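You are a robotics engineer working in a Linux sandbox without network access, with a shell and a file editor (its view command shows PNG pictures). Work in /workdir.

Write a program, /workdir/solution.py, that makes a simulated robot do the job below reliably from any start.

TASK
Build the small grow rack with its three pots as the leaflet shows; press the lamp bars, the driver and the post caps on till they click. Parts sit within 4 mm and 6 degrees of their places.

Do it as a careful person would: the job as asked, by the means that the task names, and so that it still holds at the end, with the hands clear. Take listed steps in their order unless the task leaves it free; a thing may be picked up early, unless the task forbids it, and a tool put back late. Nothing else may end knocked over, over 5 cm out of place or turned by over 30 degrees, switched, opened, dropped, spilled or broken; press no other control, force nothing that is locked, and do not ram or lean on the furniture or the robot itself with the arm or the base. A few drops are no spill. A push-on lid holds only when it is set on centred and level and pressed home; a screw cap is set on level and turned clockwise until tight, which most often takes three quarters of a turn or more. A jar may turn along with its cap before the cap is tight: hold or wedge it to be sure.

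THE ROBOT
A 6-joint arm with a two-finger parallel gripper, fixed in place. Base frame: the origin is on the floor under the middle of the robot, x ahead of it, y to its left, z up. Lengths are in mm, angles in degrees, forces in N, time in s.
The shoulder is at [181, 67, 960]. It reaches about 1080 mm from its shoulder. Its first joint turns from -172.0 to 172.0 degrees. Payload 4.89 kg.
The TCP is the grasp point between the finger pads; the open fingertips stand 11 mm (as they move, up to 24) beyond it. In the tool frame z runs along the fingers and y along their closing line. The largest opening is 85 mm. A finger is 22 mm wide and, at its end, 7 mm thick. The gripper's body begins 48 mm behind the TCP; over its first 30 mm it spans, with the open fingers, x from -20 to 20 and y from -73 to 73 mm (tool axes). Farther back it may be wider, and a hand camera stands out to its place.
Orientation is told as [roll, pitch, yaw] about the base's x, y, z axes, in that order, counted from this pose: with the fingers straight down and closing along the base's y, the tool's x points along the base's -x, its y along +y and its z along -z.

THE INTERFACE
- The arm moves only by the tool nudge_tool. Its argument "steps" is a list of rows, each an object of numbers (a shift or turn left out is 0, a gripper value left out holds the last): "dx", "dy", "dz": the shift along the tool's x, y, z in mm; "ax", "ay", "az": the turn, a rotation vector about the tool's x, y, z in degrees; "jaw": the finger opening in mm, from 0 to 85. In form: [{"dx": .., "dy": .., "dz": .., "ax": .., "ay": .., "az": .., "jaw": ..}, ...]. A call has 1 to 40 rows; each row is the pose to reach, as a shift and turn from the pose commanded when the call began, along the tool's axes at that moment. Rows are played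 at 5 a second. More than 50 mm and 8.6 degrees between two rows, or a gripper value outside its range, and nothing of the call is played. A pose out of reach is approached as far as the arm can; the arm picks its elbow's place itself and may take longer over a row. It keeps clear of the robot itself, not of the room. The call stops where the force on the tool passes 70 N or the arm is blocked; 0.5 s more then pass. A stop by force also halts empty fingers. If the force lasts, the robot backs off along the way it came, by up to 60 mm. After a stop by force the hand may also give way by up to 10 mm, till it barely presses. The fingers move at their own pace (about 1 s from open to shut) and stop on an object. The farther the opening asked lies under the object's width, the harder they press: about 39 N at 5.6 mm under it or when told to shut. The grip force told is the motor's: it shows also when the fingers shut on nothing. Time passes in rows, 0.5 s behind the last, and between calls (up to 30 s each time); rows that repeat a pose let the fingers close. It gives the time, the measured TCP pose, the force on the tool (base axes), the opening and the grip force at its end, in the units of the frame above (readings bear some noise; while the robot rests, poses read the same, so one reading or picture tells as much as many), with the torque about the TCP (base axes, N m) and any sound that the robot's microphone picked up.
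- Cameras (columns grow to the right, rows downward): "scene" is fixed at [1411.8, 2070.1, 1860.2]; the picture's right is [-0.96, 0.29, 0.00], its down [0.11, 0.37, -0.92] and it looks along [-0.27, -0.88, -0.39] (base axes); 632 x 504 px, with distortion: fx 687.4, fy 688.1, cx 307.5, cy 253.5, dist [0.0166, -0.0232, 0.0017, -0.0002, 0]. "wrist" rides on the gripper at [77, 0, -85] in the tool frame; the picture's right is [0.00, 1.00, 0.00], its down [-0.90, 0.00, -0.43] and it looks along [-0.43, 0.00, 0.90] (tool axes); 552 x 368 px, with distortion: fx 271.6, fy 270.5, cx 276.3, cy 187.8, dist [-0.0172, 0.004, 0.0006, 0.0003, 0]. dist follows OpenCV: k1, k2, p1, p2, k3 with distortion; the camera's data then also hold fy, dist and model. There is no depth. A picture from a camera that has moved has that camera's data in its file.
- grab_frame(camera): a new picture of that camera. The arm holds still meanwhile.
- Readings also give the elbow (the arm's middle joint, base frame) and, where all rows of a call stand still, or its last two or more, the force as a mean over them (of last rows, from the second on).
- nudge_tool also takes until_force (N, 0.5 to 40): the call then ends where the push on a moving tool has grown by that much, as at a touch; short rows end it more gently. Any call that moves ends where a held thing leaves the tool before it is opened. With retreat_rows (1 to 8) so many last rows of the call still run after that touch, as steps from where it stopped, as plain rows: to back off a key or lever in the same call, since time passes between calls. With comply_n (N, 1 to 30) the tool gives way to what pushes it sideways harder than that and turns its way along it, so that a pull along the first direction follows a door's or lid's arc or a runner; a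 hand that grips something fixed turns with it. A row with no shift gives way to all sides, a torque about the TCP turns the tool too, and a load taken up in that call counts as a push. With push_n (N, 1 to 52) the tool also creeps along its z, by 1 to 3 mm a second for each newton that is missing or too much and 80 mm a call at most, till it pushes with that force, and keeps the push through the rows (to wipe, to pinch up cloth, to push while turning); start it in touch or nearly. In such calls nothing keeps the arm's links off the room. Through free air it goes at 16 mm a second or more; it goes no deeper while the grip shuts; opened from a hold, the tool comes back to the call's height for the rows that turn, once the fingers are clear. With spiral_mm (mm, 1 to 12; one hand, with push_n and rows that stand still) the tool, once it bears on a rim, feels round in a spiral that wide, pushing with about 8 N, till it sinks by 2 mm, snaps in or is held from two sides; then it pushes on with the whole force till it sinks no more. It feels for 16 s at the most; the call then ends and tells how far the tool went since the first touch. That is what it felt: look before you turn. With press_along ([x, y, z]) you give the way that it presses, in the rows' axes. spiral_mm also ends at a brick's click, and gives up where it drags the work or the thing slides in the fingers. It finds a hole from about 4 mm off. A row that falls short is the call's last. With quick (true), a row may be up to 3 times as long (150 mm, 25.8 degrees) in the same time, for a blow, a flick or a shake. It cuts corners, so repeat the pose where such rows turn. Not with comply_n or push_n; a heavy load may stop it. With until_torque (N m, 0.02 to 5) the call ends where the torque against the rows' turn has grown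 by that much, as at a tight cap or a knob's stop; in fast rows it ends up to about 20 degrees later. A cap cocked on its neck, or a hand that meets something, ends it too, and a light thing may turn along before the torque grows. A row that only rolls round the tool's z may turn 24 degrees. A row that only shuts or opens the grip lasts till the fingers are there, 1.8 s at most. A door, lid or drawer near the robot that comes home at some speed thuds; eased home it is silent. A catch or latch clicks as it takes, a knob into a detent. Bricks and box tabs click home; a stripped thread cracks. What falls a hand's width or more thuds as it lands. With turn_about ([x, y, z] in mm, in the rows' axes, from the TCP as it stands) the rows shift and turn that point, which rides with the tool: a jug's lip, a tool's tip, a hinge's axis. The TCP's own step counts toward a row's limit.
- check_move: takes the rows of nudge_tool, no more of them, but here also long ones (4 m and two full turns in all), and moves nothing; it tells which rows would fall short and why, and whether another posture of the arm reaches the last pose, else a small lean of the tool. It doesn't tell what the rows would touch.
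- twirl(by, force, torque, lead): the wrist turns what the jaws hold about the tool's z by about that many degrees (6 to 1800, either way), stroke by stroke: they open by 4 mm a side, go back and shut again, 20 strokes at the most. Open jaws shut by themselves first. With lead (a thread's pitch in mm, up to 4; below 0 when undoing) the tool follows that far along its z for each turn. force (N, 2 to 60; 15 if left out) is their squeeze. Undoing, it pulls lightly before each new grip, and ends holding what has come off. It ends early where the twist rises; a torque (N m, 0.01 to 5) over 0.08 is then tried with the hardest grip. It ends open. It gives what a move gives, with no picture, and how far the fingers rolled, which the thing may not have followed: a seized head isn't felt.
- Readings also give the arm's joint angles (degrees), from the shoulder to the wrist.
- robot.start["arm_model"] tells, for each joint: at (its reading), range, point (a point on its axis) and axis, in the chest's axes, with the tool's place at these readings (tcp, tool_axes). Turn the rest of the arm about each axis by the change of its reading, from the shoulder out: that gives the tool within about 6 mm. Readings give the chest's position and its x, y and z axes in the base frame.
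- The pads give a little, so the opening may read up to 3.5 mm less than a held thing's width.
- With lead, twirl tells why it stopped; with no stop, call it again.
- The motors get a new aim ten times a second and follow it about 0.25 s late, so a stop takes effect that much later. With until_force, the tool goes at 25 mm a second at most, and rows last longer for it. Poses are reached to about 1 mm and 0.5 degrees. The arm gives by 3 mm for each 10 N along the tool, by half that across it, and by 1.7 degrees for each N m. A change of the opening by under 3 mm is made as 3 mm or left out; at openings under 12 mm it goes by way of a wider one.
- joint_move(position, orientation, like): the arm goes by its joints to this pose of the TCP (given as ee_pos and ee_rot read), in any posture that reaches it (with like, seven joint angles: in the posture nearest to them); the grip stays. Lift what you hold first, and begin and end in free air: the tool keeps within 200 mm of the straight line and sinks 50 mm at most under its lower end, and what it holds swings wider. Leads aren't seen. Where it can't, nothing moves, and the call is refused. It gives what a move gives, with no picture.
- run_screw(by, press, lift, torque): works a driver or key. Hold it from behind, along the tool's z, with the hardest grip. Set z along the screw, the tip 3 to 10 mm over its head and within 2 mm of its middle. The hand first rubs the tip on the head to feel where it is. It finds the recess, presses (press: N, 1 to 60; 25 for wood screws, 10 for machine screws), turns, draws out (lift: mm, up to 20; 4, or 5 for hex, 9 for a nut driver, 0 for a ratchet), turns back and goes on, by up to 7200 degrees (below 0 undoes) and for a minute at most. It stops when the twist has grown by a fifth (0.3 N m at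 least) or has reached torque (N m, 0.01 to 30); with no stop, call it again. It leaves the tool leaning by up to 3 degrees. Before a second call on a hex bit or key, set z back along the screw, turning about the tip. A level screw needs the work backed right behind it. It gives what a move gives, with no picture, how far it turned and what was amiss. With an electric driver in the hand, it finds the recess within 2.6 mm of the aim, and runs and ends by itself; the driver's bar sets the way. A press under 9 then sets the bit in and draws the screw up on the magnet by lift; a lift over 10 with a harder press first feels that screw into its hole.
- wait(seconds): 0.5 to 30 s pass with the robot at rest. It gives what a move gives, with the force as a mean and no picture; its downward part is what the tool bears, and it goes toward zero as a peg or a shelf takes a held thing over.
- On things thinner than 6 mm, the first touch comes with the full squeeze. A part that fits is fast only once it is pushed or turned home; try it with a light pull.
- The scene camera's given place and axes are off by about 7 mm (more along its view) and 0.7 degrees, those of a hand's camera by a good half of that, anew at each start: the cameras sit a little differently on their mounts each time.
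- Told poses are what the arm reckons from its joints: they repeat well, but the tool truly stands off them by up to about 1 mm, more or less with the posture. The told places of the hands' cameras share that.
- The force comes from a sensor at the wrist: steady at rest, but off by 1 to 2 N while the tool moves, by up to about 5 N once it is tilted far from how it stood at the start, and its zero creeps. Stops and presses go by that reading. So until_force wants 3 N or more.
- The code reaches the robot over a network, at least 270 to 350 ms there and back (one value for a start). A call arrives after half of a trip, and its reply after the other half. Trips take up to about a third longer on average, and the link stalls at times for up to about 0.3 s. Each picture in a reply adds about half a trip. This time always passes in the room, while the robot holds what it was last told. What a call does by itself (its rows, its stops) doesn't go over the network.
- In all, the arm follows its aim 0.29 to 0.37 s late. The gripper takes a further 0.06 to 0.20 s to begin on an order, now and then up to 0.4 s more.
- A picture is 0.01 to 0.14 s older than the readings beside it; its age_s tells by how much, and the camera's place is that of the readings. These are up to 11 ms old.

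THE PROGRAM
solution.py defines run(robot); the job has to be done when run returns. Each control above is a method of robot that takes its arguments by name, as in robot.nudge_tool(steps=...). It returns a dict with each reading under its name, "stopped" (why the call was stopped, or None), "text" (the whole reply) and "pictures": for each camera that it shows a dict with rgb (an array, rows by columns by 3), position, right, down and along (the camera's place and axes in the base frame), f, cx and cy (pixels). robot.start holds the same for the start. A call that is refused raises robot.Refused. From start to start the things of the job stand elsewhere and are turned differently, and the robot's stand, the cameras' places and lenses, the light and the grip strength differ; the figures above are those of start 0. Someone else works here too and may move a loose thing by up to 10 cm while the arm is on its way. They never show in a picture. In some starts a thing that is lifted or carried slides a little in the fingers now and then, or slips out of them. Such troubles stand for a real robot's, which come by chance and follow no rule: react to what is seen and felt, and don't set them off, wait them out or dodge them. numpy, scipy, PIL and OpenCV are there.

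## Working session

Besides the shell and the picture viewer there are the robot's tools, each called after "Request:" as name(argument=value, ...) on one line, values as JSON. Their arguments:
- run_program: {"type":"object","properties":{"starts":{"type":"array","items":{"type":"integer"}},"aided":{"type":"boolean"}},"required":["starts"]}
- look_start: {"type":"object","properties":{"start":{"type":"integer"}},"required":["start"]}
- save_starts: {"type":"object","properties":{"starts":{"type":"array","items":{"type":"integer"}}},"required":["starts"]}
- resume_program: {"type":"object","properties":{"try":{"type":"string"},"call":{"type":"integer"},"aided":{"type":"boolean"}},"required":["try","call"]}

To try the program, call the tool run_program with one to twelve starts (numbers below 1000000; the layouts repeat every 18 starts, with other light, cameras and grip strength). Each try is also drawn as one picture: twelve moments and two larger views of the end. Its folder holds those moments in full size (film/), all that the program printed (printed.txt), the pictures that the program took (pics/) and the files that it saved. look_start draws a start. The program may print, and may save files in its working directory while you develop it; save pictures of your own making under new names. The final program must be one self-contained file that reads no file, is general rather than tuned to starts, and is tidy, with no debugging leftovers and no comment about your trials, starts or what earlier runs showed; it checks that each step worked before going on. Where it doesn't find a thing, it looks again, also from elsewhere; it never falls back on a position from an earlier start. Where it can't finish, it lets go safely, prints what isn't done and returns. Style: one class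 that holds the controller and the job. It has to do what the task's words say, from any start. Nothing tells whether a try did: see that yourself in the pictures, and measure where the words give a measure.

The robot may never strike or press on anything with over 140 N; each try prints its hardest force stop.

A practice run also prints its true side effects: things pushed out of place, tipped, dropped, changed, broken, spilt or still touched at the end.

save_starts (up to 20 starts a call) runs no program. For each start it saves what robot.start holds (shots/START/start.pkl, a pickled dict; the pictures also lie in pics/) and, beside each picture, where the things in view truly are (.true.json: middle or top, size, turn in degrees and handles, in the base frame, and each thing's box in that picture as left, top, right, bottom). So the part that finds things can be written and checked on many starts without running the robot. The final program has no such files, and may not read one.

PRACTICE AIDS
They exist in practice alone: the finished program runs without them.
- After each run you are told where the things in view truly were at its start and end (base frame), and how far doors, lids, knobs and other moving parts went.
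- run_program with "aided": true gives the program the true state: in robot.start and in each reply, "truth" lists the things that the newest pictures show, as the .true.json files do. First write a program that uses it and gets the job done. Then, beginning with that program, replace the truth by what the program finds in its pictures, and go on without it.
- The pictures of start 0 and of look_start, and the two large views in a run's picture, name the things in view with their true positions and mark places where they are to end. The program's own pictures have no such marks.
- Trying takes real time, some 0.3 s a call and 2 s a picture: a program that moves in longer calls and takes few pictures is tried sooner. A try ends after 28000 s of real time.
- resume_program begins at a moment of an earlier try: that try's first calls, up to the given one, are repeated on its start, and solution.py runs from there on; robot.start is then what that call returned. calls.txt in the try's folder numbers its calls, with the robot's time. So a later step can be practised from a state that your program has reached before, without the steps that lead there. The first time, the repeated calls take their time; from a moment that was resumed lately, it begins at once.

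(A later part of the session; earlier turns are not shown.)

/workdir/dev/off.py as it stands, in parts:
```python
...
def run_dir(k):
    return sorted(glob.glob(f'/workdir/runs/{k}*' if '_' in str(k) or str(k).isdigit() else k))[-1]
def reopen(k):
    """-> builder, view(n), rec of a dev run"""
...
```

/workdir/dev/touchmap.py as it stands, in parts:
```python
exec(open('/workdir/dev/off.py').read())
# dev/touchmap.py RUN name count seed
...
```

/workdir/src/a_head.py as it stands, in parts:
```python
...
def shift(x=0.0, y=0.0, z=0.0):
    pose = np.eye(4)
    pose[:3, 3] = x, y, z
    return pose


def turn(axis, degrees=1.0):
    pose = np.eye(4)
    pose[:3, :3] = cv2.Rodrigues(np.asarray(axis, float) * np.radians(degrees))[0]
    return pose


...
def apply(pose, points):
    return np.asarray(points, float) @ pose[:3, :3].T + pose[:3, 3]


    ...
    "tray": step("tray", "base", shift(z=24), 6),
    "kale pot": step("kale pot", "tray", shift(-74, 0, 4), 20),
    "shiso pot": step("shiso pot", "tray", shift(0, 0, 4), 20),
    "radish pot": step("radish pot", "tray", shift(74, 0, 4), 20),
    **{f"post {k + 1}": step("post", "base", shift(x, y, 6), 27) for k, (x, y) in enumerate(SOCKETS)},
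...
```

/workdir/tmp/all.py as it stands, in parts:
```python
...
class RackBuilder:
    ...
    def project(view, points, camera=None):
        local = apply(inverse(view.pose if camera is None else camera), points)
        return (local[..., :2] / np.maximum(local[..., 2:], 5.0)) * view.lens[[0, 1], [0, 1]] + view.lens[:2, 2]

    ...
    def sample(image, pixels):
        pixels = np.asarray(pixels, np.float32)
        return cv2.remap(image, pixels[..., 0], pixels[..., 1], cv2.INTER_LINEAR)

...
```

```bash
cd /workdir; cat dev/off.py | head -40; python3 -c "
import cv2
a=cv2.imread('runs/061_start174/pics/041_wrist.png'); b=cv2.imread('runs/061_start174/pics/061_wrist.png')
import numpy as np
cv2.imwrite('tmp/a.png',np.hstack([a,b]))"
```

```text
import sys,glob,pickle,time
sys.path.insert(0,'/workdir/dev')
import geo
src=''.join(open(f).read() for f in sorted(glob.glob('/workdir/src/[a-y]_*.py')))
exec(compile(src,'/workdir/tmp/all.py','exec')); open('/workdir/tmp/all.py','w').write(src)
def _f(T): return f"[{T[0,3]:.1f} {T[1,3]:.1f} {T[2,3]:.1f}|{' '.join('%.1f' % a for a in Rotation.from_matrix(T[:3,:3]).as_euler('xyz', degrees=True))}]"
def fmt(*a): return ' '.join(_f(x) if isinstance(x, np.ndarray) and x.shape == (4, 4) else str(np.round(x, 2)) if isinstance(x, (np.ndarray, float,np.floating)) else str(x) for x in a)
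VERB=[0]
def dbg(*a):
    if VERB[0]: print(fmt(*a))
NM={'drip tray':'tray','tapered collar':'collar','lamp frame':'frame','lamp bar':'bar','clip-on driver':'driver','chrome post':'post','post cap':'cap'}
def load(n):
    d=pickle.load(open(f'/workdir/data/s{n}.pkl','rb')); st=pickle.load(open(f'/workdir/shots/{n}/start.pkl','rb'))
    b=RackBuilder(SimpleNamespace(start=st))
    vs=[b.make_view(s['pic'],85) for s in d]
    for v,s in zip(vs,d): v.name=s['name']
    b.balance_colours(vs[:4])
    o=d[4]['o']; c=o+(-215*geo.U+130*geo.V); W=shift(c[0],c[1],748)@turn(Z,-135)
    b.world=inverse(W); b.finger_margin=7
    for v in vs: b.develop(v)
    b.fit_mount(vs[5:8]+vs[9:13],0.2); b.fit_mount(vs[5:8]+vs[9:13],0.2)
    for v in vs: b.develop(v)
    tr={}
    for t in d[4]['all']+[t for s in d for t in (s['truth'] or [])]:
        tr[(t['name'],tuple(t['centre']))]=t
    truth=[SimpleNamespace(name=NM.get(t['name'],t['name']),c=apply(b.world,t['centre']),yaw=(t['yaw']+135+180)%360-180,tilt=t['tilt'],z=np.array(t['foot_top_z'])-748) for t in tr.values()]
    b.uncharted=[]
    return b,vs,truth
def mosaic(b,vs,z,area=(-560,560,-300,260),cell=1.0,img=None):
    acc=0;w=0
    for v in vs:
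        im,ok=b.from_above(v,v.rgb if img is None else img(v),area,z,cell)
        x,y=np.meshgrid(np.arange(area[0],area[1],cell),np.arange(area[2],area[3],cell))
        k=ok/(1+((x-v.pose[0,3])**2+(y-v.pose[1,3])**2)/100**2)**4
        acc=acc+im.reshape(*k.shape,-1)*k[...,None]; w=w+k[...,None]
    return np.clip(acc/(w+1e-12),0,255).astype(np.uint8)[::-1,:,::-1]
def overlay(b,v,items,scale=2):
    im=cv2.resize(np.clip(v.rgb,0,255).astype(np.uint8)[:,:,::-1],None,fx=scale,fy=scale,interpolation=cv2.INTER_CUBIC).copy()
    for shape,pose in items:
        pts=b.outline(v,pose,shape)[0]
```

View /workdir/tmp/a.png

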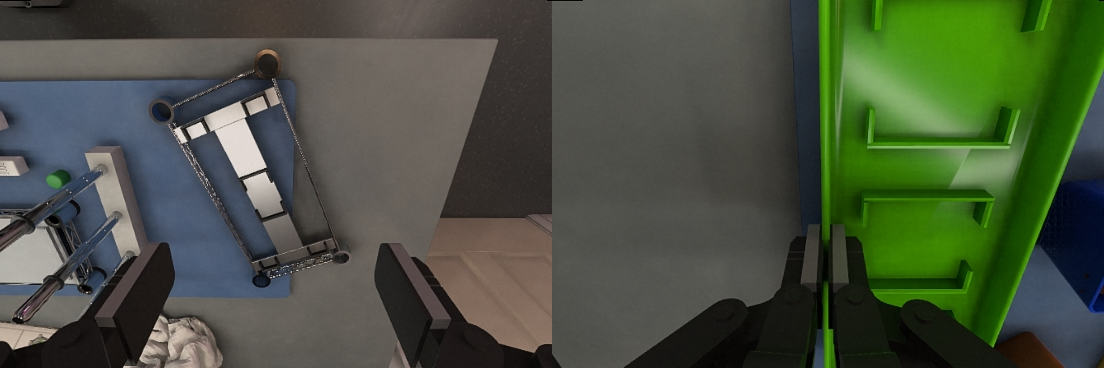

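```bash
cd /workdir; sed -n '/def reopen/,$p' dev/off.py; sed -n 1,60p dev/tail.py
```

```text
def reopen(k):
    """-> builder, view(n), rec of a dev run"""
    d=run_dir(k); R=pickle.load(open(d+'/rec.pkl','rb')); st=pickle.load(open('/workdir/shots/0/start.pkl','rb'))
    b=RackBuilder(SimpleNamespace(start=st)); b.mount=R['mount']; b.links=R['links']; b.world=R['world']; b.finger_margin=7
    b.background=R['background']; b.uncharted=[]; cache={}
    def view(n,state=False):
        op,W,b.mount_error,b.gain,parts,held=R['views'][n]; b.world=W
        b.parts=[SimpleNamespace(name=a,shape=SHAPES[a],pose=p,built_in=c,grip=None) for a,p,c in parts]
        if n not in cache:
            f=sorted(glob.glob(d+'/pics/*_wrist.json'),key=lambda f:int(f.split('/')[-1].split('_')[0]))[1+sorted(R['views']).index(n)]
            p=json.load(open(f)); p['rgb']=cv2.imread(f[:-4]+'png')[:,:,::-1].copy()
            cache[n]=b.make_view(p,op); cache[n].n=n; cache[n].held=held
        return cache[n]
    return b,view,R
import re
def surveys(k):
    """[(pic numbers, line no)] of each survey of a dev run"""
    out=[];cur=[]
    for i,l in enumerate(open(run_dir(k)+'/log.txt').read().splitlines()):
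        m=re.match(r'  #(\d+) pic',l)
        if m: cur.append(int(m[1]))
        elif l.startswith('parts'): out.append(cur); cur=[]
        elif l.startswith(('TROUBLE','CHECK','DOWN','PUT','INSPECT')): cur=[]
    return out


# ================= development only
import warnings; warnings.simplefilter("ignore", UserWarning)
import pickle as _pk, traceback as _tb, time as _time
_LOG = []; _FITS = []
def _f(T): return f"[{T[0,3]:.1f} {T[1,3]:.1f} {T[2,3]:.1f}|{' '.join('%.1f' % a for a in Rotation.from_matrix(T[:3,:3]).as_euler('xyz', degrees=True))}]"
def dbg(*a): _LOG.append(' '.join(_f(x) if isinstance(x, np.ndarray) and x.shape == (4, 4) else str(np.round(x, 2)) if isinstance(x, (np.ndarray, float, np.floating)) else str(x) for x in a))
class _Rec:
    def __init__(s, robot): s.r = robot; s.start = robot.start; s.Refused = robot.Refused; s.n = 0; s.b = None; s.views = {}
    def __getattr__(s, name):
        def call(**k):
            r = s.last = getattr(s.r, name)(**k); s.n += 1
            if name == 'grab_frame': dbg(f'  #{s.n} pic')
            elif 'ee_pos' in r:
                s.b.reading = r
                extra = [l.replace("the commanded pose now lies on the row's line, as far along as the tool got", '').replace('the force on the tool changed by as much as was asked', 'FORCE') for l in r['text'].splitlines() if not l.startswith(('t:', 'ee_', 'wrist_f', 'torque', 'width', 'gripper_f', 'joint', 'elbow', 'chest', 'mean', 'joints allow'))]
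                dbg(f'  #{s.n} t{r["t"]} n{len(k.get("steps", ()))}', {a: b for a, b in k.items() if a not in ('steps', 'press_along')} or '', s.b.tool @ DOWN, 'w', r['width'], 'g', r['gripper_force'], 'F', s.b.force.round(1), *extra)
            return r
        return call
def run(robot):
    rec = _Rec(robot); b = rec.b = RackBuilder(rec); t0 = _time.process_time()
    snap, fit = b.snap, b.fit
    def snap2():
        v = snap(); v.n = rec.n; rec.views[v.n] = (v.opening, b.world.copy(), b.mount_error.copy(), b.gain.copy(), [(p.name, p.pose.copy(), p.built_in) for p in b.parts], b.held and (b.held.name, b.held.grip.copy())); return v
    def fit2(views, shape, pose, *a, **k):
        r = fit(views, shape, pose, *a, **k)
        _FITS.append((rec.n, [v.n for v in views], [n for n in SHAPES if SHAPES[n] is shape][0], pose.copy(), r[0].copy(), r[1], a, k)); return r
    b.snap, b.fit = snap2, fit2
    try:
        job(b, rec)
    except Exception:
        dbg(_tb.format_exc()); print(_tb.format_exc()[-300:])
    finally:
        dbg('cpu', _time.process_time() - t0); dbg('WORLD', repr(b.world.tolist()))
        open('log.txt', 'w').write('\n'.join(_LOG))
        _pk.dump(dict(views=rec.views, fits=_FITS, mount=b.mount, links=b.links, world=b.world, background=b.background), open('rec.pkl', 'wb'))
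```

```bash
cd /workdir; grep -n "def run_dir" -A3 dev/off.py; cat > tmp/ribs.py <<'E'
exec(open('/workdir/dev/off.py').read())
b,view,R=reopen(sys.argv[1])
tray=shift(384.7,-45.8,-0.5)@turn(Z,90)
out=[]
for n in (41,37,39):
    v=view(n)
    for z in (10,):
        x,y=np.meshgrid(np.arange(-125,125,0.22),np.arange(48,-48,-0.22))
        im=b.sample(v.rgb,b.project(v,apply(tray,np.dstack([x,y,0*x+z]))))
        g=np.clip((im[...,1]-40)*1.8,0,255).astype(np.uint8); g=cv2.cvtColor(g,cv2.COLOR_GRAY2BGR)
        for t in range(-120,121,10): 
            c=int((t+125)/0.22); cv2.line(g,(c,210),(c,226),(0,0,255),1); cv2.putText(g,str(t),(c-10,240),0,0.35,(0,255,255),1)
        out.append(g[60:380])
cv2.imwrite('/workdir/tmp/a.png',np.vstack(out))
E
python3 tmp/ribs.py 061_start174
```

```text
53:def run_dir(k):
54-    return sorted(glob.glob(f'/workdir/runs/{k}*' if '_' in str(k) or str(k).isdigit() else k))[-1]
55-def reopen(k):
56-    """-> builder, view(n), rec of a dev run"""
```

View /workdir/tmp/a.png

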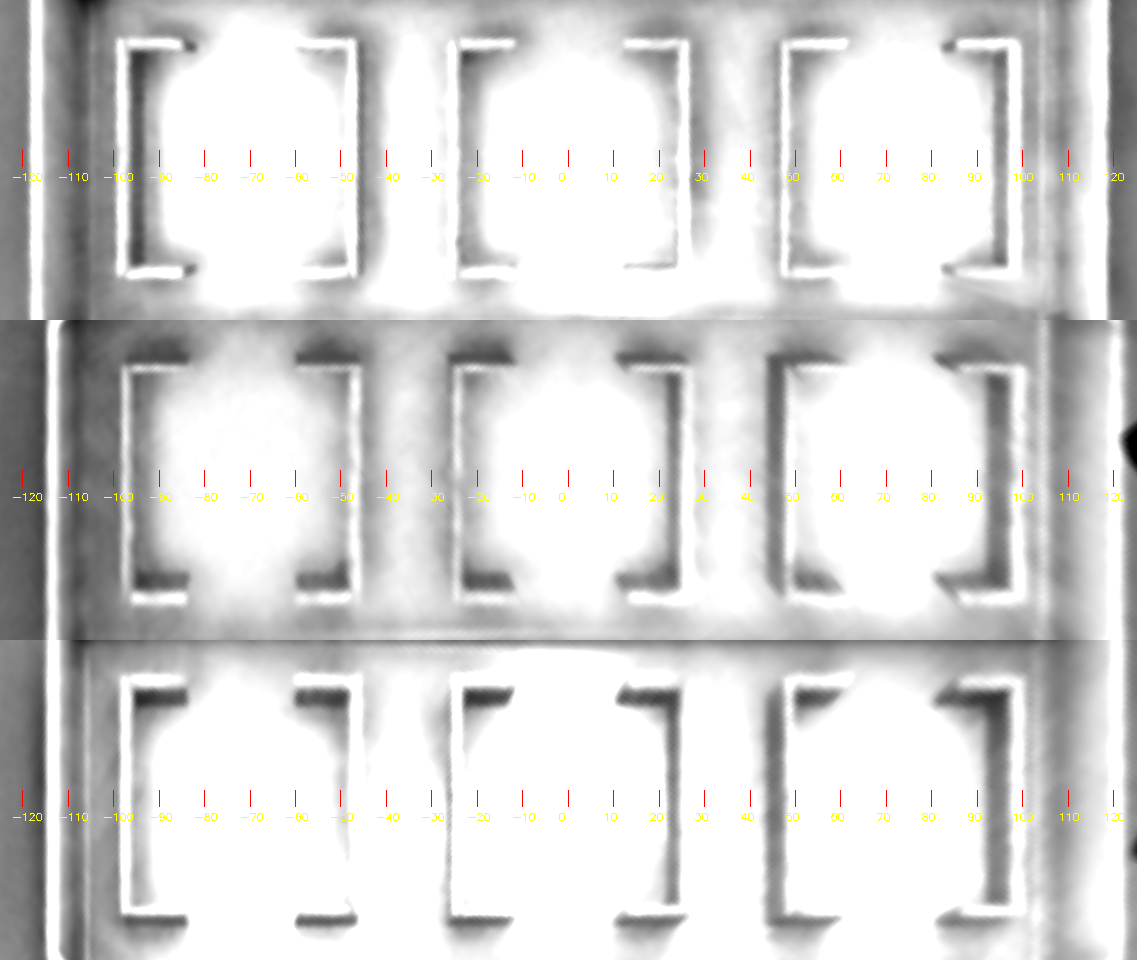

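```bash
cd /workdir; cat > tmp/ribs.py <<'E'
exec(open('/workdir/dev/off.py').read())
import re
from scipy.ndimage import gaussian_filter1d as gf
for run in ('061_start174','061_start175','060_start157','060_start163'):
    b,view,R=reopen(run)
    L=open(run_dir(run)+'/log.txt').read().split('===== tray')[-1].split('===== kale')[0]
    pics=[int(n) for n in re.findall(r'#(\d+) pic',L)]
    v=list(map(float,re.search(r'INSPECT tray \[(.*?)\]',L)[1].replace('|',' ').split()))
    tray=shift(*v[:3]); tray[:3,:3]=Rotation.from_euler('xyz',v[3:],degrees=True).as_matrix()
    for z in (8,10,12,14):
        res=[]
        for n in pics[:3]:
            w=view(n); xs=np.arange(-110,110,0.1); x,y=np.meshgrid(xs,np.arange(-10,10,1.0))
            p=b.sample(w.rgb,b.project(w,apply(tray,np.dstack([x,y,0*x+z]))))[...,1].mean(0)
            r=gf(p,6)-gf(p,25)
            res.append([xs[abs(xs-c)<3.5][np.argmax(r[abs(xs-c)<3.5])] for c in (-97.5,-47,-25,25,47,97.5)])
        res=np.array(res); print(run,z,'spread',res.std(0).mean().round(2),'ribs',res.mean(0).round(1),'pitch',((res[:,4:].sum(1)-res[:,:2].sum(1))/4).round(1))
E
python3 tmp/ribs.py
```

```text
061_start174 8 spread 0.75 ribs [-98.3 -47.2 -24.5  26.7  49.5 100. ] pitch [73.7 73.8 73.7]
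061_start174 10 spread 0.44 ribs [-97.7 -47.2 -24.7  26.   48.6  98.6] pitch [73.  73.1 73. ]
061_start174 12 spread 0.17 ribs [-97.2 -47.1 -25.   25.3  47.7  97.1] pitch [72.3 72.3 72.2]
061_start174 14 spread 0.23 ribs [-96.7 -47.2 -25.2  24.6  46.7  95.7] pitch [71.6 71.6 71.5]
061_start175 8 spread 0.82 ribs [-98.2 -47.1 -24.5  26.7  49.6 100.1] pitch [73.8 73.7 73.7]
061_start175 10 spread 0.51 ribs [-97.7 -47.2 -24.7  26.   48.7  98.6] pitch [73.1 73.1 73. ]
061_start175 12 spread 0.22 ribs [-97.3 -47.2 -25.   25.2  47.7  97.2] pitch [72.4 72.3 72.3]
061_start175 14 spread 0.21 ribs [-96.8 -47.2 -25.2  24.5  46.8  95.8] pitch [71.7 71.6 71.6]
060_start157 8 spread 0.75 ribs [-98.2 -47.2 -24.6  26.5  49.4  99.8] pitch [73.6 73.7 73.6]
060_start157 10 spread 0.45 ribs [-97.7 -47.3 -24.9  25.8  48.5  98.5] pitch [72.9 73.  73. ]
060_start157 12 spread 0.18 ribs [-97.2 -47.3 -25.1  25.1  47.6  97.1] pitch [72.2 72.4 72.2]
060_start157 14 spread 0.28 ribs [-96.8 -47.3 -25.3  24.4  46.7  95.7] pitch [71.6 71.7 71.6]
060_start163 8 spread 1.22 ribs [-98.4 -47.3 -24.9  26.2  48.6 100.2] pitch [73.3 73.5 74. ]
060_start163 10 spread 0.86 ribs [-97.9 -47.2 -24.9  25.6  48.   99.3] pitch [72.8 72.8 73.6]
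060_start163 12 spread 0.52 ribs [-97.3 -47.1 -25.   25.1  47.3  98.4] pitch [72.2 72.2 73.2]
060_start163 14 spread 0.72 ribs [-96.7 -47.  -25.1  24.5  46.5  97.5] pitch [71.5 71.5 72.7]
```

```bash
cd /workdir; sed -i 's/shift(-74, 0, 4)/shift(-72, 0, 4)/; s/shift(74, 0, 4)/shift(72, 0, 4)/' src/a_head.py; grep -n "72, 0, 4" src/a_head.py; for d in runs/061_start*; do echo -n "${d#runs/061_}: "; awk '/^=====/{n=$2; k=0} /^DOWN /{k++; if(k>1) printf "probe:%s%d ", n, k} /^PUT/{printf "put:%s ", $2} /^FINGER/{printf "finger:%s ", $2} /^STAGE 38/{printf "38N:%s:%s ", n, $4} /^TROUBLE/{printf "[%s:%s] ", n, substr($0,9,28)} END{print ""}' $d/log.txt; done; dev/build.sh
```

```text
428:    "kale pot": step("kale pot", "tray", shift(-72, 0, 4), 20),
430:    "radish pot": step("radish pot", "tray", shift(72, 0, 4), 20),
start166: 
start167: put:bar 
start168: put:cap [radish:the radish pot isn't where i] put:bar 
start169: probe:kale2 put:cap 
start170: put:cap [collar:stopped in row 5: the held t] 
start171: probe:bar2 
start172: [collar:the collar isn't where it wa] 
start173: put:cap [tray:stopped in row 7: the held t] [kale:the kale pot isn't where it ] put:frame 38N:bar:True 
start174: probe:kale2 
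start175: 
start176: put:cap put:cap put:cap put:cap put:cap 
start177: [frame:stopped in row 4: the held t] put:cap 
```

Request:
run_program(starts=[178,179,180,181,182,183,184,185,186,187,188,189])

```text
start 178: the program ran to its end; ended at 1447 s after 582 calls; force stops 0; side effects: none; picture: runs/062_start178/film.png
truly, at the start (base frame, mm): drip tray middle [307.0, -642.0, 757.0], turned -162.0 degrees; kale pot middle [480.0, -542.0, 780.0], turned -136.0 degrees; shiso pot middle [318.0, -410.0, 780.0], turned -135.0 degrees; radish pot middle [382.0, -474.0, 780.0], turned -132.0 degrees; chrome post middle [675.0, -60.0, 835.0], turned -135.0 degrees; tapered collar middle [222.0, -402.0, 758.0], turned -111.0 degrees; chrome post middle [721.0, -106.0, 835.0], turned -135.0 degrees; tapered collar middle [364.0, -330.0, 758.0], turned -3.0 degrees; chrome post middle [767.0, -152.0, 835.0], turned -135.0 degrees; tapered collar middle [426.0, -409.0, 758.0], turned -135.0 degrees; chrome post middle [813.0, -198.0, 835.0], turned -135.0 degrees; tapered collar middle [468.0, -451.0, 758.0], turned -135.0 degrees; lamp frame middle [916.0, -37.0, 760.0], turned -42.0 degrees; lamp bar middle [523.0, -212.0, 763.0], turned -135.0 degrees; lamp bar middle [484.0, -173.0, 763.0], turned -135.0 degrees; clip-on driver middle [537.0, -499.0, 762.0], turned 132.0 degrees
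truly, at the end (base frame, mm): drip tray middle [616.0, -304.0, 782.0], turned -135.0 degrees; kale pot middle [667.0, -253.0, 808.0], turned -135.0 degrees; shiso pot middle [617.0, -304.0, 808.0], turned 135.0 degrees; radish pot middle [566.0, -355.0, 808.0], turned 135.0 degrees; chrome post middle [667.0, -165.0, 841.0], turned -135.0 degrees; tapered collar middle [667.0, -165.0, 901.0], turned -109.0 degrees; chrome post middle [476.0, -356.0, 841.0], turned -135.0 degrees; chrome post middle [754.0, -253.0, 841.0], turned -136.0 degrees; tapered collar middle [476.0, -356.0, 901.0], turned -120.0 degrees; chrome post middle [563.0, -443.0, 841.0], turned -135.0 degrees; lamp frame middle [615.0, -304.0, 906.0], turned 45.0 degrees; lamp bar middle [507.0, -197.0, 763.0], turned -136.0 degrees; lamp bar middle [217.0, -63.0, 56.0], turned 24.0 degrees; clip-on driver middle [537.0, -499.0, 762.0], turned 132.0 degrees; post cap middle [417.0, -325.0, 756.0], turned -135.0 degrees; post cap middle [616.0, -100.0, 756.0], turned 90.0 degrees
Trying again: the kale pot isn't where it was seen.
Trying again: stopped in row 5: the held thing left the tool.
Trying again: the bar can't be taken.
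Trying again: stopped in row 9: the held thing left the tool.
Trying again: the bar isn't where it was seen.
Trying again: the bar isn't where it was seen.
Trying again: the bar isn't where it was seen.
Stopped: the bar isn't where it was seen. Not done: bar 1, bar 2, driver, cap 1, cap 2, cap 3, cap 4.

start 179: the program ran to its end; ended at 1197 s after 511 calls; force stops 0; side effects: none; picture: runs/062_start179/film.png
truly, at the start (base frame, mm): drip tray middle [344.0, -646.0, 758.0], turned 141.0 degrees; kale pot middle [470.0, -599.0, 780.0], turned 22.0 degrees; shiso pot middle [334.0, -407.0, 780.0], turned -140.0 degrees; radish pot middle [417.0, -509.0, 780.0], turned -132.0 degrees; chrome post middle [711.0, -95.0, 835.0], turned -135.0 degrees; tapered collar middle [376.0, -359.0, 758.0], turned -135.0 degrees; chrome post middle [757.0, -141.0, 835.0], turned -135.0 degrees; tapered collar middle [419.0, -402.0, 758.0], turned -135.0 degrees; chrome post middle [803.0, -187.0, 835.0], turned -135.0 degrees; chrome post middle [849.0, -233.0, 835.0], turned -135.0 degrees; lamp frame middle [859.0, -60.0, 760.0], turned -45.0 degrees; lamp bar middle [559.0, -247.0, 763.0], turned -135.0 degrees; lamp bar middle [448.0, -202.0, 748.0], turned -136.0 degrees; clip-on driver middle [568.0, -561.0, 762.0], turned 20.0 degrees; post cap middle [453.0, -361.0, 756.0], turned -135.0 degrees; post cap middle [675.0, -115.0, 756.0], turned 120.0 degrees
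truly, at the end (base frame, mm): drip tray middle [652.0, -339.0, 782.0], turned -135.0 degrees; kale pot middle [703.0, -288.0, 808.0], turned 45.0 degrees; shiso pot middle [651.0, -339.0, 808.0], turned 135.0 degrees; radish pot middle [600.0, -390.0, 808.0], turned 135.0 degrees; chrome post middle [703.0, -200.0, 841.0], turned -136.0 degrees; chrome post middle [511.0, -391.0, 841.0], turned -135.0 degrees; tapered collar middle [511.0, -391.0, 901.0], turned -136.0 degrees; chrome post middle [790.0, -288.0, 841.0], turned -135.0 degrees; tapered collar middle [703.0, -200.0, 902.0], turned 75.0 degrees; chrome post middle [599.0, -479.0, 841.0], turned -135.0 degrees; lamp frame middle [651.0, -339.0, 906.0], turned -135.0 degrees; lamp bar middle [676.0, -365.0, 920.0], turned -135.0 degrees; lamp bar middle [625.0, -314.0, 920.0], turned -135.0 degrees; clip-on driver middle [651.0, -339.0, 926.0], turned 45.0 degrees; post cap middle [790.0, -288.0, 926.0], turned 45.0 degrees; post cap middle [511.0, -391.0, 926.0], turned -137.0 degrees
The rack is built.

start 180: the program ran to its end; ended at 1402 s after 566 calls; force stops 0; side effects: none; picture: runs/062_start180/film.png
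truly, at the start (base frame, mm): drip tray middle [437.0, -655.0, 756.0], turned -125.0 degrees; kale pot middle [622.0, -573.0, 780.0], turned -138.0 degrees; shiso pot middle [495.0, -445.0, 780.0], turned -135.0 degrees; radish pot middle [453.0, -393.0, 780.0], turned -44.0 degrees; chrome post middle [852.0, -95.0, 835.0], turned -135.0 degrees; tapered collar middle [479.0, -337.0, 758.0], turned 85.0 degrees; chrome post middle [898.0, -141.0, 835.0], turned -135.0 degrees; tapered collar middle [560.0, -402.0, 758.0], turned -135.0 degrees; chrome post middle [944.0, -187.0, 835.0], turned -135.0 degrees; tapered collar middle [616.0, -442.0, 758.0], turned 63.0 degrees; chrome post middle [990.0, -233.0, 835.0], turned -135.0 degrees; tapered collar middle [518.0, -508.0, 758.0], turned -110.0 degrees; lamp frame middle [1059.0, -30.0, 760.0], turned 71.0 degrees; lamp bar middle [700.0, -247.0, 763.0], turned -135.0 degrees; lamp bar middle [671.0, -127.0, 754.0], turned 53.0 degrees; clip-on driver middle [693.0, -537.0, 762.0], turned -45.0 degrees
truly, at the end (base frame, mm): drip tray middle [792.0, -337.0, 782.0], turned 45.0 degrees; kale pot middle [842.0, -285.0, 808.0], turned -135.0 degrees; shiso pot middle [791.0, -337.0, 808.0], turned -46.0 degrees; radish pot middle [741.0, -389.0, 808.0], turned 46.0 degrees; chrome post middle [844.0, -200.0, 841.0], turned -135.0 degrees; chrome post middle [653.0, -391.0, 841.0], turned -135.0 degrees; tapered collar middle [653.0, -391.0, 901.0], turned -134.0 degrees; chrome post middle [931.0, -287.0, 841.0], turned -136.0 degrees; chrome post middle [740.0, -479.0, 841.0], turned -165.0 degrees; tapered collar middle [844.0, -200.0, 902.0], turned -109.0 degrees; lamp frame middle [792.0, -339.0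, 906.0], turned -135.0 degrees; lamp bar middle [817.0, -365.0, 920.0], turned -135.0 degrees; lamp bar middle [767.0, -314.0, 920.0], turned -135.0 degrees; clip-on driver middle [792.0, -339.0, 926.0], turned -135.0 degrees; post cap middle [740.0, -479.0, 926.0], turned -105.0 degrees; post cap middle [932.0, -287.0, 926.0], turned 19.0 degrees
The rack is built.

start 181: the program ran to its end; ended at 1269 s after 509 calls; force stops 0; side effects: none; picture: runs/062_start181/film.png
truly, at the start (base frame, mm): drip tray middle [376.0, -545.0, 758.0], turned 93.0 degrees; kale pot middle [516.0, -467.0, 780.0], turned -138.0 degrees; shiso pot middle [378.0, -320.0, 780.0], turned -12.0 degrees; radish pot middle [439.0, -385.0, 780.0], turned 98.0 degrees; chrome post middle [746.0, 10.0, 835.0], turned -135.0 degrees; tapered collar middle [312.0, -388.0, 758.0], turned 126.0 degrees; chrome post middle [792.0, -36.0, 835.0], turned -135.0 degrees; tapered collar middle [290.0, -344.0, 758.0], turned -47.0 degrees; chrome post middle [838.0, -81.0, 835.0], turned -135.0 degrees; tapered collar middle [496.0, -338.0, 758.0], turned -135.0 degrees; chrome post middle [884.0, -127.0, 835.0], turned -135.0 degrees; tapered collar middle [539.0, -381.0, 758.0], turned -135.0 degrees; lamp frame middle [943.0, 128.0, 760.0], turned 171.0 degrees; lamp bar middle [578.0, -144.0, 763.0], turned 42.0 degrees; lamp bar middle [581.0, 10.0, 748.0], turned 49.0 degrees; clip-on driver middle [608.0, -430.0, 762.0], turned -70.0 degrees
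truly, at the end (base frame, mm): drip tray middle [686.0, -234.0, 782.0], turned -135.0 degrees; kale pot middle [737.0, -183.0, 808.0], turned -135.0 degrees; shiso pot middle [686.0, -234.0, 808.0], turned -135.0 degrees; radish pot middle [635.0, -285.0, 808.0], turned 45.0 degrees; chrome post middle [738.0, -95.0, 841.0], turned -135.0 degrees; chrome post middle [547.0, -285.0, 841.0], turned -135.0 degrees; tapered collar middle [738.0, -94.0, 901.0], turned -48.0 degrees; chrome post middle [825.0, -182.0, 841.0], turned -135.0 degrees; tapered collar middle [546.0, -285.0, 901.0], turned -120.0 degrees; chrome post middle [634.0, -373.0, 841.0], turned -135.0 degrees; lamp frame middle [686.0, -233.0, 906.0], turned 45.0 degrees; lamp bar middle [711.0, -259.0, 920.0], turned 45.0 degrees; lamp bar middle [660.0, -208.0, 920.0], turned -135.0 degrees; clip-on driver middle [686.0, -233.0, 926.0], turned -135.0 degrees; post cap middle [825.0, -182.0, 926.0], turned 73.0 degrees; post cap middle [546.0, -285.0, 926.0], turned 44.0 degrees
The rack is built.

start 182: the program ran to its end; ended at 1349 s after 546 calls; force stops 0; side effects: none; picture: runs/062_start182/film.png
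truly, at the start (base frame, mm): drip tray middle [276.0, -690.0, 756.0], turned -31.0 degrees; kale pot middle [443.0, -634.0, 780.0], turned 136.0 degrees; shiso pot middle [327.0, -499.0, 780.0], turned 55.0 degrees; radish pot middle [382.0, -545.0, 780.0], turned -132.0 degrees; chrome post middle [675.0, -131.0, 835.0], turned -135.0 degrees; tapered collar middle [274.0, -543.0, 758.0], turned 137.0 degrees; chrome post middle [721.0, -177.0, 835.0], turned -135.0 degrees; tapered collar middle [396.0, -381.0, 758.0], turned 136.0 degrees; chrome post middle [767.0, -223.0, 835.0], turned -135.0 degrees; tapered collar middle [219.0, -499.0, 758.0], turned -63.0 degrees; chrome post middle [813.0, -269.0, 835.0], turned -135.0 degrees; tapered collar middle [468.0, -522.0, 758.0], turned -135.0 degrees; lamp frame middle [890.0, -44.0, 760.0], turned 172.0 degrees; lamp bar middle [523.0, -283.0, 763.0], turned -135.0 degrees; lamp bar middle [458.0, -170.0, 750.0], turned 50.0 degrees; clip-on driver middle [516.0, -573.0, 762.0], turned -45.0 degrees
truly, at the end (base frame, mm): drip tray middle [615.0, -377.0, 782.0], turned 45.0 degrees; kale pot middle [666.0, -326.0, 808.0], turned 135.0 degrees; shiso pot middle [615.0, -377.0, 808.0], turned -45.0 degrees; radish pot middle [565.0, -428.0, 808.0], turned 136.0 degrees; chrome post middle [667.0, -236.0, 841.0], turned -136.0 degrees; chrome post middle [476.0, -427.0, 841.0], turned -136.0 degrees; tapered collar middle [476.0, -427.0, 901.0], turned 135.0 degrees; chrome post middle [754.0, -324.0, 841.0], turned -135.0 degrees; tapered collar middle [667.0, -236.0, 901.0], turned -62.0 degrees; chrome post middle [563.0, -514.0, 841.0], turned -136.0 degrees; lamp frame middle [615.0, -374.0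, 906.0], turned -135.0 degrees; lamp bar middle [641.0, -400.0, 920.0], turned 45.0 degrees; lamp bar middle [590.0, -349.0, 920.0], turned 45.0 degrees; clip-on driver middle [615.0, -374.0, 926.0], turned -135.0 degrees; post cap middle [476.0, -427.0, 926.0], turned -175.0 degrees; post cap middle [754.0, -324.0, 926.0], turned 72.0 degrees
The rack is built.

start 183: the program ran to its end; ended at 1310 s after 526 calls; force stops 0; side effects: none; picture: runs/062_start183/film.png
truly, at the start (base frame, mm): drip tray middle [363.0, -557.0, 756.0], turned -36.0 degrees; kale pot middle [528.0, -507.0, 780.0], turned 86.0 degrees; shiso pot middle [309.0, -366.0, 780.0], turned 159.0 degrees; radish pot middle [452.0, -385.0, 780.0], turned -137.0 degrees; chrome post middle [746.0, 11.0, 835.0], turned -135.0 degrees; tapered collar middle [412.0, -253.0, 758.0], turned -135.0 degrees; chrome post middle [792.0, -35.0, 835.0], turned -135.0 degrees; tapered collar middle [445.0, -223.0, 758.0], turned 59.0 degrees; chrome post middle [838.0, -81.0, 835.0], turned -135.0 degrees; tapered collar middle [496.0, -338.0, 758.0], turned -135.0 degrees; chrome post middle [884.0, -127.0, 835.0], turned -135.0 degrees; tapered collar middle [385.0, -347.0, 758.0], turned 24.0 degrees; lamp frame middle [940.0, 119.0, 760.0], turned 13.0 degrees; lamp bar middle [594.0, -141.0, 763.0], turned -135.0 degrees; lamp bar middle [555.0, -103.0, 763.0], turned -135.0 degrees; clip-on driver middle [573.0, -421.0, 762.0], turned 30.0 degrees
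truly, at the end (base frame, mm): drip tray middle [686.0, -233.0, 782.0], turned 45.0 degrees; kale pot middle [736.0, -182.0, 808.0], turned 45.0 degrees; shiso pot middle [686.0, -232.0, 808.0], turned 45.0 degrees; radish pot middle [634.0, -284.0, 808.0], turned 135.0 degrees; chrome post middle [738.0, -94.0, 841.0], turned -136.0 degrees; tapered collar middle [738.0, -94.0, 901.0], turned -129.0 degrees; chrome post middle [547.0, -285.0, 841.0], turned -136.0 degrees; tapered collar middle [546.0, -285.0, 901.0], turned 32.0 degrees; chrome post middle [825.0, -182.0, 841.0], turned -135.0 degrees; chrome post middle [634.0, -373.0, 841.0], turned -135.0 degrees; lamp frame middle [686.0, -233.0, 906.0], turned -135.0 degrees; lamp bar middle [711.0, -258.0, 920.0], turned -135.0 degrees; lamp bar middle [660.0, -207.0, 920.0], turned 45.0 degrees; clip-on driver middle [686.0, -233.0, 926.0], turned 45.0 degrees; post cap middle [826.0, -182.0, 926.0], turned -166.0 degrees; post cap middle [546.0, -285.0, 926.0], turned -28.0 degrees
Trying again: the collar isn't where it was seen.
The rack is built.

start 184: the program ran to its end; ended at 1241 s after 517 calls; force stops 0; side effects: none; picture: runs/062_start184/film.png
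truly, at the start (base frame, mm): drip tray middle [464.0, -673.0, 758.0], turned 105.0 degrees; kale pot middle [587.0, -608.0, 780.0], turned -138.0 degrees; shiso pot middle [436.0, -470.0, 780.0], turned 40.0 degrees; radish pot middle [538.0, -547.0, 780.0], turned 106.0 degrees; chrome post middle [817.0, -131.0, 835.0], turned -135.0 degrees; tapered collar middle [482.0, -395.0, 758.0], turned -135.0 degrees; chrome post middle [863.0, -177.0, 835.0], turned -135.0 degrees; tapered collar middle [538.0, -434.0, 758.0], turned 55.0 degrees; chrome post middle [909.0, -223.0, 835.0], turned -135.0 degrees; tapered collar middle [567.0, -480.0, 758.0], turned -135.0 degrees; chrome post middle [955.0, -269.0, 835.0], turned -135.0 degrees; tapered collar middle [609.0, -522.0, 758.0], turned -135.0 degrees; lamp frame middle [1022.0, -22.0, 760.0], turned 134.0 degrees; lamp bar middle [665.0, -283.0, 763.0], turned -135.0 degrees; lamp bar middle [626.0, -244.0, 763.0], turned -135.0 degrees; clip-on driver middle [657.0, -573.0, 762.0], turned -45.0 degrees
truly, at the end (base frame, mm): drip tray middle [756.0, -375.0, 782.0], turned -135.0 degrees; kale pot middle [806.0, -324.0, 808.0], turned -136.0 degrees; shiso pot middle [756.0, -374.0, 808.0], turned 135.0 degrees; radish pot middle [704.0, -424.0, 808.0], turned -135.0 degrees; chrome post middle [808.0, -236.0, 841.0], turned -136.0 degrees; tapered collar middle [808.0, -236.0, 901.0], turned -139.0 degrees; chrome post middle [617.0, -427.0, 841.0], turned -134.0 degrees; chrome post middle [896.0, -323.0, 841.0], turned -136.0 degrees; tapered collar middle [617.0, -427.0, 901.0], turned -116.0 degrees; chrome post middle [705.0, -514.0, 841.0], turned -128.0 degrees; lamp frame middle [756.0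, -375.0, 906.0], turned 45.0 degrees; lamp bar middle [782.0, -401.0, 920.0], turned 45.0 degrees; lamp bar middle [731.0, -350.0, 920.0], turned 45.0 degrees; clip-on driver middle [756.0, -375.0, 926.0], turned -135.0 degrees; post cap middle [617.0, -427.0, 926.0], turned -135.0 degrees; post cap middle [809.0, -236.0, 926.0], turned 149.0 degrees
The rack is built.

start 185: the program ran to its end; ended at 1321 s after 530 calls; force stops 0; side effects: none; picture: runs/062_start185/film.png
truly, at the start (base frame, mm): drip tray middle [340.0, -549.0, 756.0], turned -21.0 degrees; kale pot middle [532.0, -487.0, 780.0], turned 178.0 degrees; shiso pot middle [389.0, -339.0, 780.0], turned -135.0 degrees; radish pot middle [453.0, -403.0, 780.0], turned -132.0 degrees; chrome post middle [746.0, 11.0, 835.0], turned -135.0 degrees; tapered collar middle [412.0, -253.0, 758.0], turned -135.0 degrees; chrome post middle [792.0, -35.0, 835.0], turned -135.0 degrees; tapered collar middle [454.0, -296.0, 758.0], turned -135.0 degrees; chrome post middle [838.0, -81.0, 835.0], turned -135.0 degrees; tapered collar middle [496.0, -338.0, 758.0], turned -135.0 degrees; chrome post middle [884.0, -127.0, 835.0], turned -135.0 degrees; tapered collar middle [524.0, -375.0, 758.0], turned -70.0 degrees; lamp frame middle [908.0, 98.0, 760.0], turned 47.0 degrees; lamp bar middle [594.0, -141.0, 763.0], turned -135.0 degrees; lamp bar middle [444.0, -114.0, 750.0], turned 46.0 degrees; clip-on driver middle [587.0, -431.0, 762.0], turned -45.0 degrees
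truly, at the end (base frame, mm): drip tray middle [685.0, -232.0, 782.0], turned 45.0 degrees; kale pot middle [734.0, -181.0, 808.0], turned 135.0 degrees; shiso pot middle [684.0, -232.0, 808.0], turned 135.0 degrees; radish pot middle [633.0, -282.0, 808.0], turned 135.0 degrees; chrome post middle [737.0, -94.0, 841.0], turned -136.0 degrees; tapered collar middle [737.0, -94.0, 902.0], turned -138.0 degrees; chrome post middle [547.0, -285.0, 841.0], turned -135.0 degrees; chrome post middle [826.0, -182.0, 841.0], turned -136.0 degrees; tapered collar middle [546.0, -285.0, 901.0], turned -119.0 degrees; chrome post middle [634.0, -373.0, 841.0], turned -136.0 degrees; lamp frame middle [685.0, -233.0, 906.0], turned -135.0 degrees; lamp bar middle [711.0, -259.0, 920.0], turned 45.0 degrees; lamp bar middle [660.0, -208.0, 920.0], turned 45.0 degrees; clip-on driver middle [685.0, -233.0, 926.0], turned -135.0 degrees; post cap middle [826.0, -182.0, 926.0], turned -139.0 degrees; post cap middle [547.0, -285.0, 926.0], turned -88.0 degrees
The rack is built.

start 186: the program ran to its end; ended at 1459 s after 560 calls; force stops 0; side effects: none; picture: runs/062_start186/film.png
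truly, at the start (base frame, mm): drip tray middle [263.0, -628.0, 758.0], turned -47.0 degrees; kale pot middle [376.0, -600.0, 780.0], turned -151.0 degrees; shiso pot middle [248.0, -397.0, 780.0], turned -65.0 degrees; radish pot middle [327.0, -472.0, 780.0], turned -41.0 degrees; chrome post middle [640.0, -95.0, 835.0], turned -135.0 degrees; tapered collar middle [311.0, -325.0, 758.0], turned -27.0 degrees; chrome post middle [686.0, -141.0, 835.0], turned -135.0 degrees; tapered collar middle [187.0, -433.0, 758.0], turned -152.0 degrees; chrome post middle [732.0, -187.0, 835.0], turned -135.0 degrees; tapered collar middle [357.0, -531.0, 758.0], turned 29.0 degrees; chrome post middle [778.0, -233.0, 835.0], turned -135.0 degrees; tapered collar middle [286.0, -518.0, 758.0], turned -135.0 degrees; lamp frame middle [816.0, 23.0, 760.0], turned -74.0 degrees; lamp bar middle [488.0, -247.0, 763.0], turned -135.0 degrees; lamp bar middle [454.0, -116.0, 750.0], turned -136.0 degrees; clip-on driver middle [481.0, -537.0, 762.0], turned -45.0 degrees
truly, at the end (base frame, mm): drip tray middle [580.0, -340.0, 782.0], turned 45.0 degrees; kale pot middle [631.0, -289.0, 808.0], turned -135.0 degrees; shiso pot middle [579.0, -339.0, 808.0], turned -135.0 degrees; radish pot middle [528.0, -391.0, 808.0], turned -135.0 degrees; chrome post middle [631.0, -201.0, 841.0], turned -135.0 degrees; tapered collar middle [440.0, -391.0, 901.0], turned -30.0 degrees; chrome post middle [440.0, -391.0, 841.0], turned -135.0 degrees; tapered collar middle [631.0, -200.0, 901.0], turned -151.0 degrees; chrome post middle [719.0, -288.0, 841.0], turned -135.0 degrees; chrome post middle [528.0, -479.0, 841.0], turned -135.0 degrees; lamp frame middle [580.0, -339.0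, 906.0], turned -135.0 degrees; lamp bar middle [605.0, -365.0, 920.0], turned 45.0 degrees; lamp bar middle [554.0, -314.0, 920.0], turned 45.0 degrees; clip-on driver middle [580.0, -339.0, 926.0], turned -135.0 degrees; post cap middle [440.0, -391.0, 926.0], turned 35.0 degrees; post cap middle [719.0, -288.0, 926.0], turned -103.0 degrees
Trying again: the cap has been moved.
The rack is built.

start 187: the program ran to its end; ended at 1377 s after 572 calls; force stops 0; side effects: none; picture: runs/062_start187/film.png
truly, at the start (base frame, mm): drip tray middle [373.0, -700.0, 757.0], turned 52.0 degrees; kale pot middle [544.0, -610.0, 780.0], turned -129.0 degrees; shiso pot middle [389.0, -481.0, 780.0], turned -135.0 degrees; radish pot middle [453.0, -544.0, 780.0], turned -132.0 degrees; chrome post middle [746.0, -131.0, 835.0], turned -135.0 degrees; tapered collar middle [286.0, -559.0, 758.0], turned 37.0 degrees; chrome post middle [792.0, -177.0, 835.0], turned -135.0 degrees; tapered collar middle [348.0, -574.0, 758.0], turned -171.0 degrees; chrome post middle [838.0, -223.0, 835.0], turned -135.0 degrees; tapered collar middle [496.0, -479.0, 758.0], turned -135.0 degrees; chrome post middle [884.0, -269.0, 835.0], turned -135.0 degrees; tapered collar middle [524.0, -518.0, 758.0], turned 81.0 degrees; lamp frame middle [929.0, -30.0, 760.0], turned 151.0 degrees; lamp bar middle [594.0, -283.0, 763.0], turned -135.0 degrees; lamp bar middle [555.0, -244.0, 763.0], turned -135.0 degrees; clip-on driver middle [587.0, -573.0, 762.0], turned -45.0 degrees
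truly, at the end (base frame, mm): drip tray middle [687.0, -375.0, 782.0], turned -135.0 degrees; kale pot middle [738.0, -323.0, 808.0], turned -45.0 degrees; shiso pot middle [688.0, -375.0, 808.0], turned 135.0 degrees; radish pot middle [637.0, -426.0, 808.0], turned 135.0 degrees; chrome post middle [738.0, -236.0, 841.0], turned -135.0 degrees; tapered collar middle [738.0, -236.0, 901.0], turned 36.0 degrees; chrome post middle [547.0, -426.0, 841.0], turned -135.0 degrees; chrome post middle [825.0, -323.0, 841.0], turned -135.0 degrees; tapered collar middle [547.0, -427.0, 901.0], turned -107.0 degrees; chrome post middle [634.0, -514.0, 841.0], turned -135.0 degrees; lamp frame middle [686.0, -375.0, 906.0], turned 45.0 degrees; lamp bar middle [711.0, -400.0, 920.0], turned -135.0 degrees; lamp bar middle [660.0, -349.0, 920.0], turned -135.0 degrees; clip-on driver middle [686.0, -375.0, 926.0], turned -135.0 degrees; post cap middle [738.0, -236.0, 926.0], turned -78.0 degrees; post cap middle [825.0, -322.0, 926.0], turned -165.0 degrees
Trying again: the driver isn't where it was seen.
Trying again: stopped in row 18: the held thing left the tool.
The rack is built.

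start 188: the program ran to its end; ended at 1344 s after 543 calls; force stops 0; side effects: none; picture: runs/062_start188/film.png
truly, at the start (base frame, mm): drip tray middle [363.0, -626.0, 756.0], turned -44.0 degrees; kale pot middle [534.0, -559.0, 780.0], turned 118.0 degrees; shiso pot middle [333.0, -363.0, 780.0], turned -82.0 degrees; radish pot middle [424.0, -436.0, 780.0], turned 33.0 degrees; chrome post middle [746.0, -60.0, 835.0], turned -135.0 degrees; tapered collar middle [412.0, -324.0, 758.0], turned -135.0 degrees; chrome post middle [792.0, -106.0, 835.0], turned -135.0 degrees; tapered collar middle [454.0, -366.0, 758.0], turned -135.0 degrees; chrome post middle [838.0, -152.0, 835.0], turned -135.0 degrees; tapered collar middle [496.0, -409.0, 758.0], turned -135.0 degrees; chrome post middle [884.0, -198.0, 835.0], turned -135.0 degrees; tapered collar middle [539.0, -451.0, 758.0], turned -135.0 degrees; lamp frame middle [889.0, -33.0, 760.0], turned 141.0 degrees; lamp bar middle [594.0, -212.0, 763.0], turned -135.0 degrees; lamp bar middle [555.0, -173.0, 763.0], turned -135.0 degrees; clip-on driver middle [591.0, -485.0, 762.0], turned -155.0 degrees
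truly, at the end (base frame, mm): drip tray middle [687.0, -304.0, 782.0], turned 45.0 degrees; kale pot middle [738.0, -253.0, 808.0], turned 135.0 degrees; shiso pot middle [687.0, -304.0, 808.0], turned 45.0 degrees; radish pot middle [635.0, -355.0, 808.0], turned 135.0 degrees; chrome post middle [738.0, -165.0, 841.0], turned -135.0 degrees; tapered collar middle [738.0, -165.0, 902.0], turned -135.0 degrees; chrome post middle [547.0, -356.0, 841.0], turned -135.0 degrees; tapered collar middle [547.0, -356.0, 901.0], turned -135.0 degrees; chrome post middle [825.0, -252.0, 841.0], turned -135.0 degrees; chrome post middle [634.0, -443.0, 841.0], turned -135.0 degrees; lamp frame middle [686.0, -304.0, 906.0], turned 45.0 degrees; lamp bar middle [711.0, -330.0, 920.0], turned -135.0 degrees; lamp bar middle [660.0, -279.0, 920.0], turned -135.0 degrees; clip-on driver middle [686.0, -304.0, 926.0], turned -135.0 degrees; post cap middle [634.0, -444.0, 926.0], turned -170.0 degrees; post cap middle [739.0, -165.0, 926.0], turned -166.0 degrees
Trying again: stopped in row 10: the held thing left the tool.
The rack is built.

start 189: the program ran to its end; ended at 1321 s after 538 calls; force stops 0; side effects: none; picture: runs/062_start189/film.png
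truly, at the start (base frame, mm): drip tray middle [476.0, -610.0, 758.0], turned -21.0 degrees; kale pot middle [638.0, -581.0, 780.0], turned -63.0 degrees; shiso pot middle [461.0, -397.0, 780.0], turned 23.0 degrees; radish pot middle [557.0, -491.0, 780.0], turned -112.0 degrees; chrome post middle [852.0, -96.0, 835.0], turned -135.0 degrees; tapered collar middle [493.0, -323.0, 758.0], turned -120.0 degrees; chrome post middle [898.0, -142.0, 835.0], turned -135.0 degrees; tapered collar middle [525.0, -366.0, 758.0], turned 92.0 degrees; chrome post middle [944.0, -188.0, 835.0], turned -135.0 degrees; tapered collar middle [602.0, -444.0, 758.0], turned -135.0 degrees; chrome post middle [990.0, -234.0, 835.0], turned -135.0 degrees; tapered collar middle [645.0, -487.0, 758.0], turned -135.0 degrees; lamp frame middle [1010.0, 3.0, 760.0], turned 114.0 degrees; lamp bar middle [700.0, -248.0, 763.0], turned -135.0 degrees; lamp bar middle [630.0, -231.0, 763.0], turned 35.0 degrees; clip-on driver middle [693.0, -538.0, 762.0], turned -45.0 degrees
truly, at the end (base frame, mm): drip tray middle [792.0, -340.0, 782.0], turned 45.0 degrees; kale pot middle [842.0, -289.0, 808.0], turned -45.0 degrees; shiso pot middle [791.0, -339.0, 808.0], turned 135.0 degrees; radish pot middle [740.0, -390.0, 808.0], turned -46.0 degrees; chrome post middle [844.0, -201.0, 841.0], turned -136.0 degrees; tapered collar middle [844.0, -201.0, 902.0], turned -123.0 degrees; chrome post middle [653.0, -392.0, 841.0], turned -135.0 degrees; chrome post middle [931.0, -288.0, 841.0], turned -135.0 degrees; tapered collar middle [653.0, -392.0, 901.0], turned -116.0 degrees; chrome post middle [740.0, -479.0, 841.0], turned -150.0 degrees; lamp frame middle [792.0, -340.0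, 906.0], turned 45.0 degrees; lamp bar middle [818.0, -365.0, 920.0], turned 45.0 degrees; lamp bar middle [767.0, -314.0, 920.0], turned -135.0 degrees; clip-on driver middle [792.0, -340.0, 926.0], turned -135.0 degrees; post cap middle [740.0, -479.0, 926.0], turned -105.0 degrees; post cap middle [931.0, -287.0, 926.0], turned 165.0 degrees
Trying again: the radish pot isn't where it was seen.
The rack is built.
```

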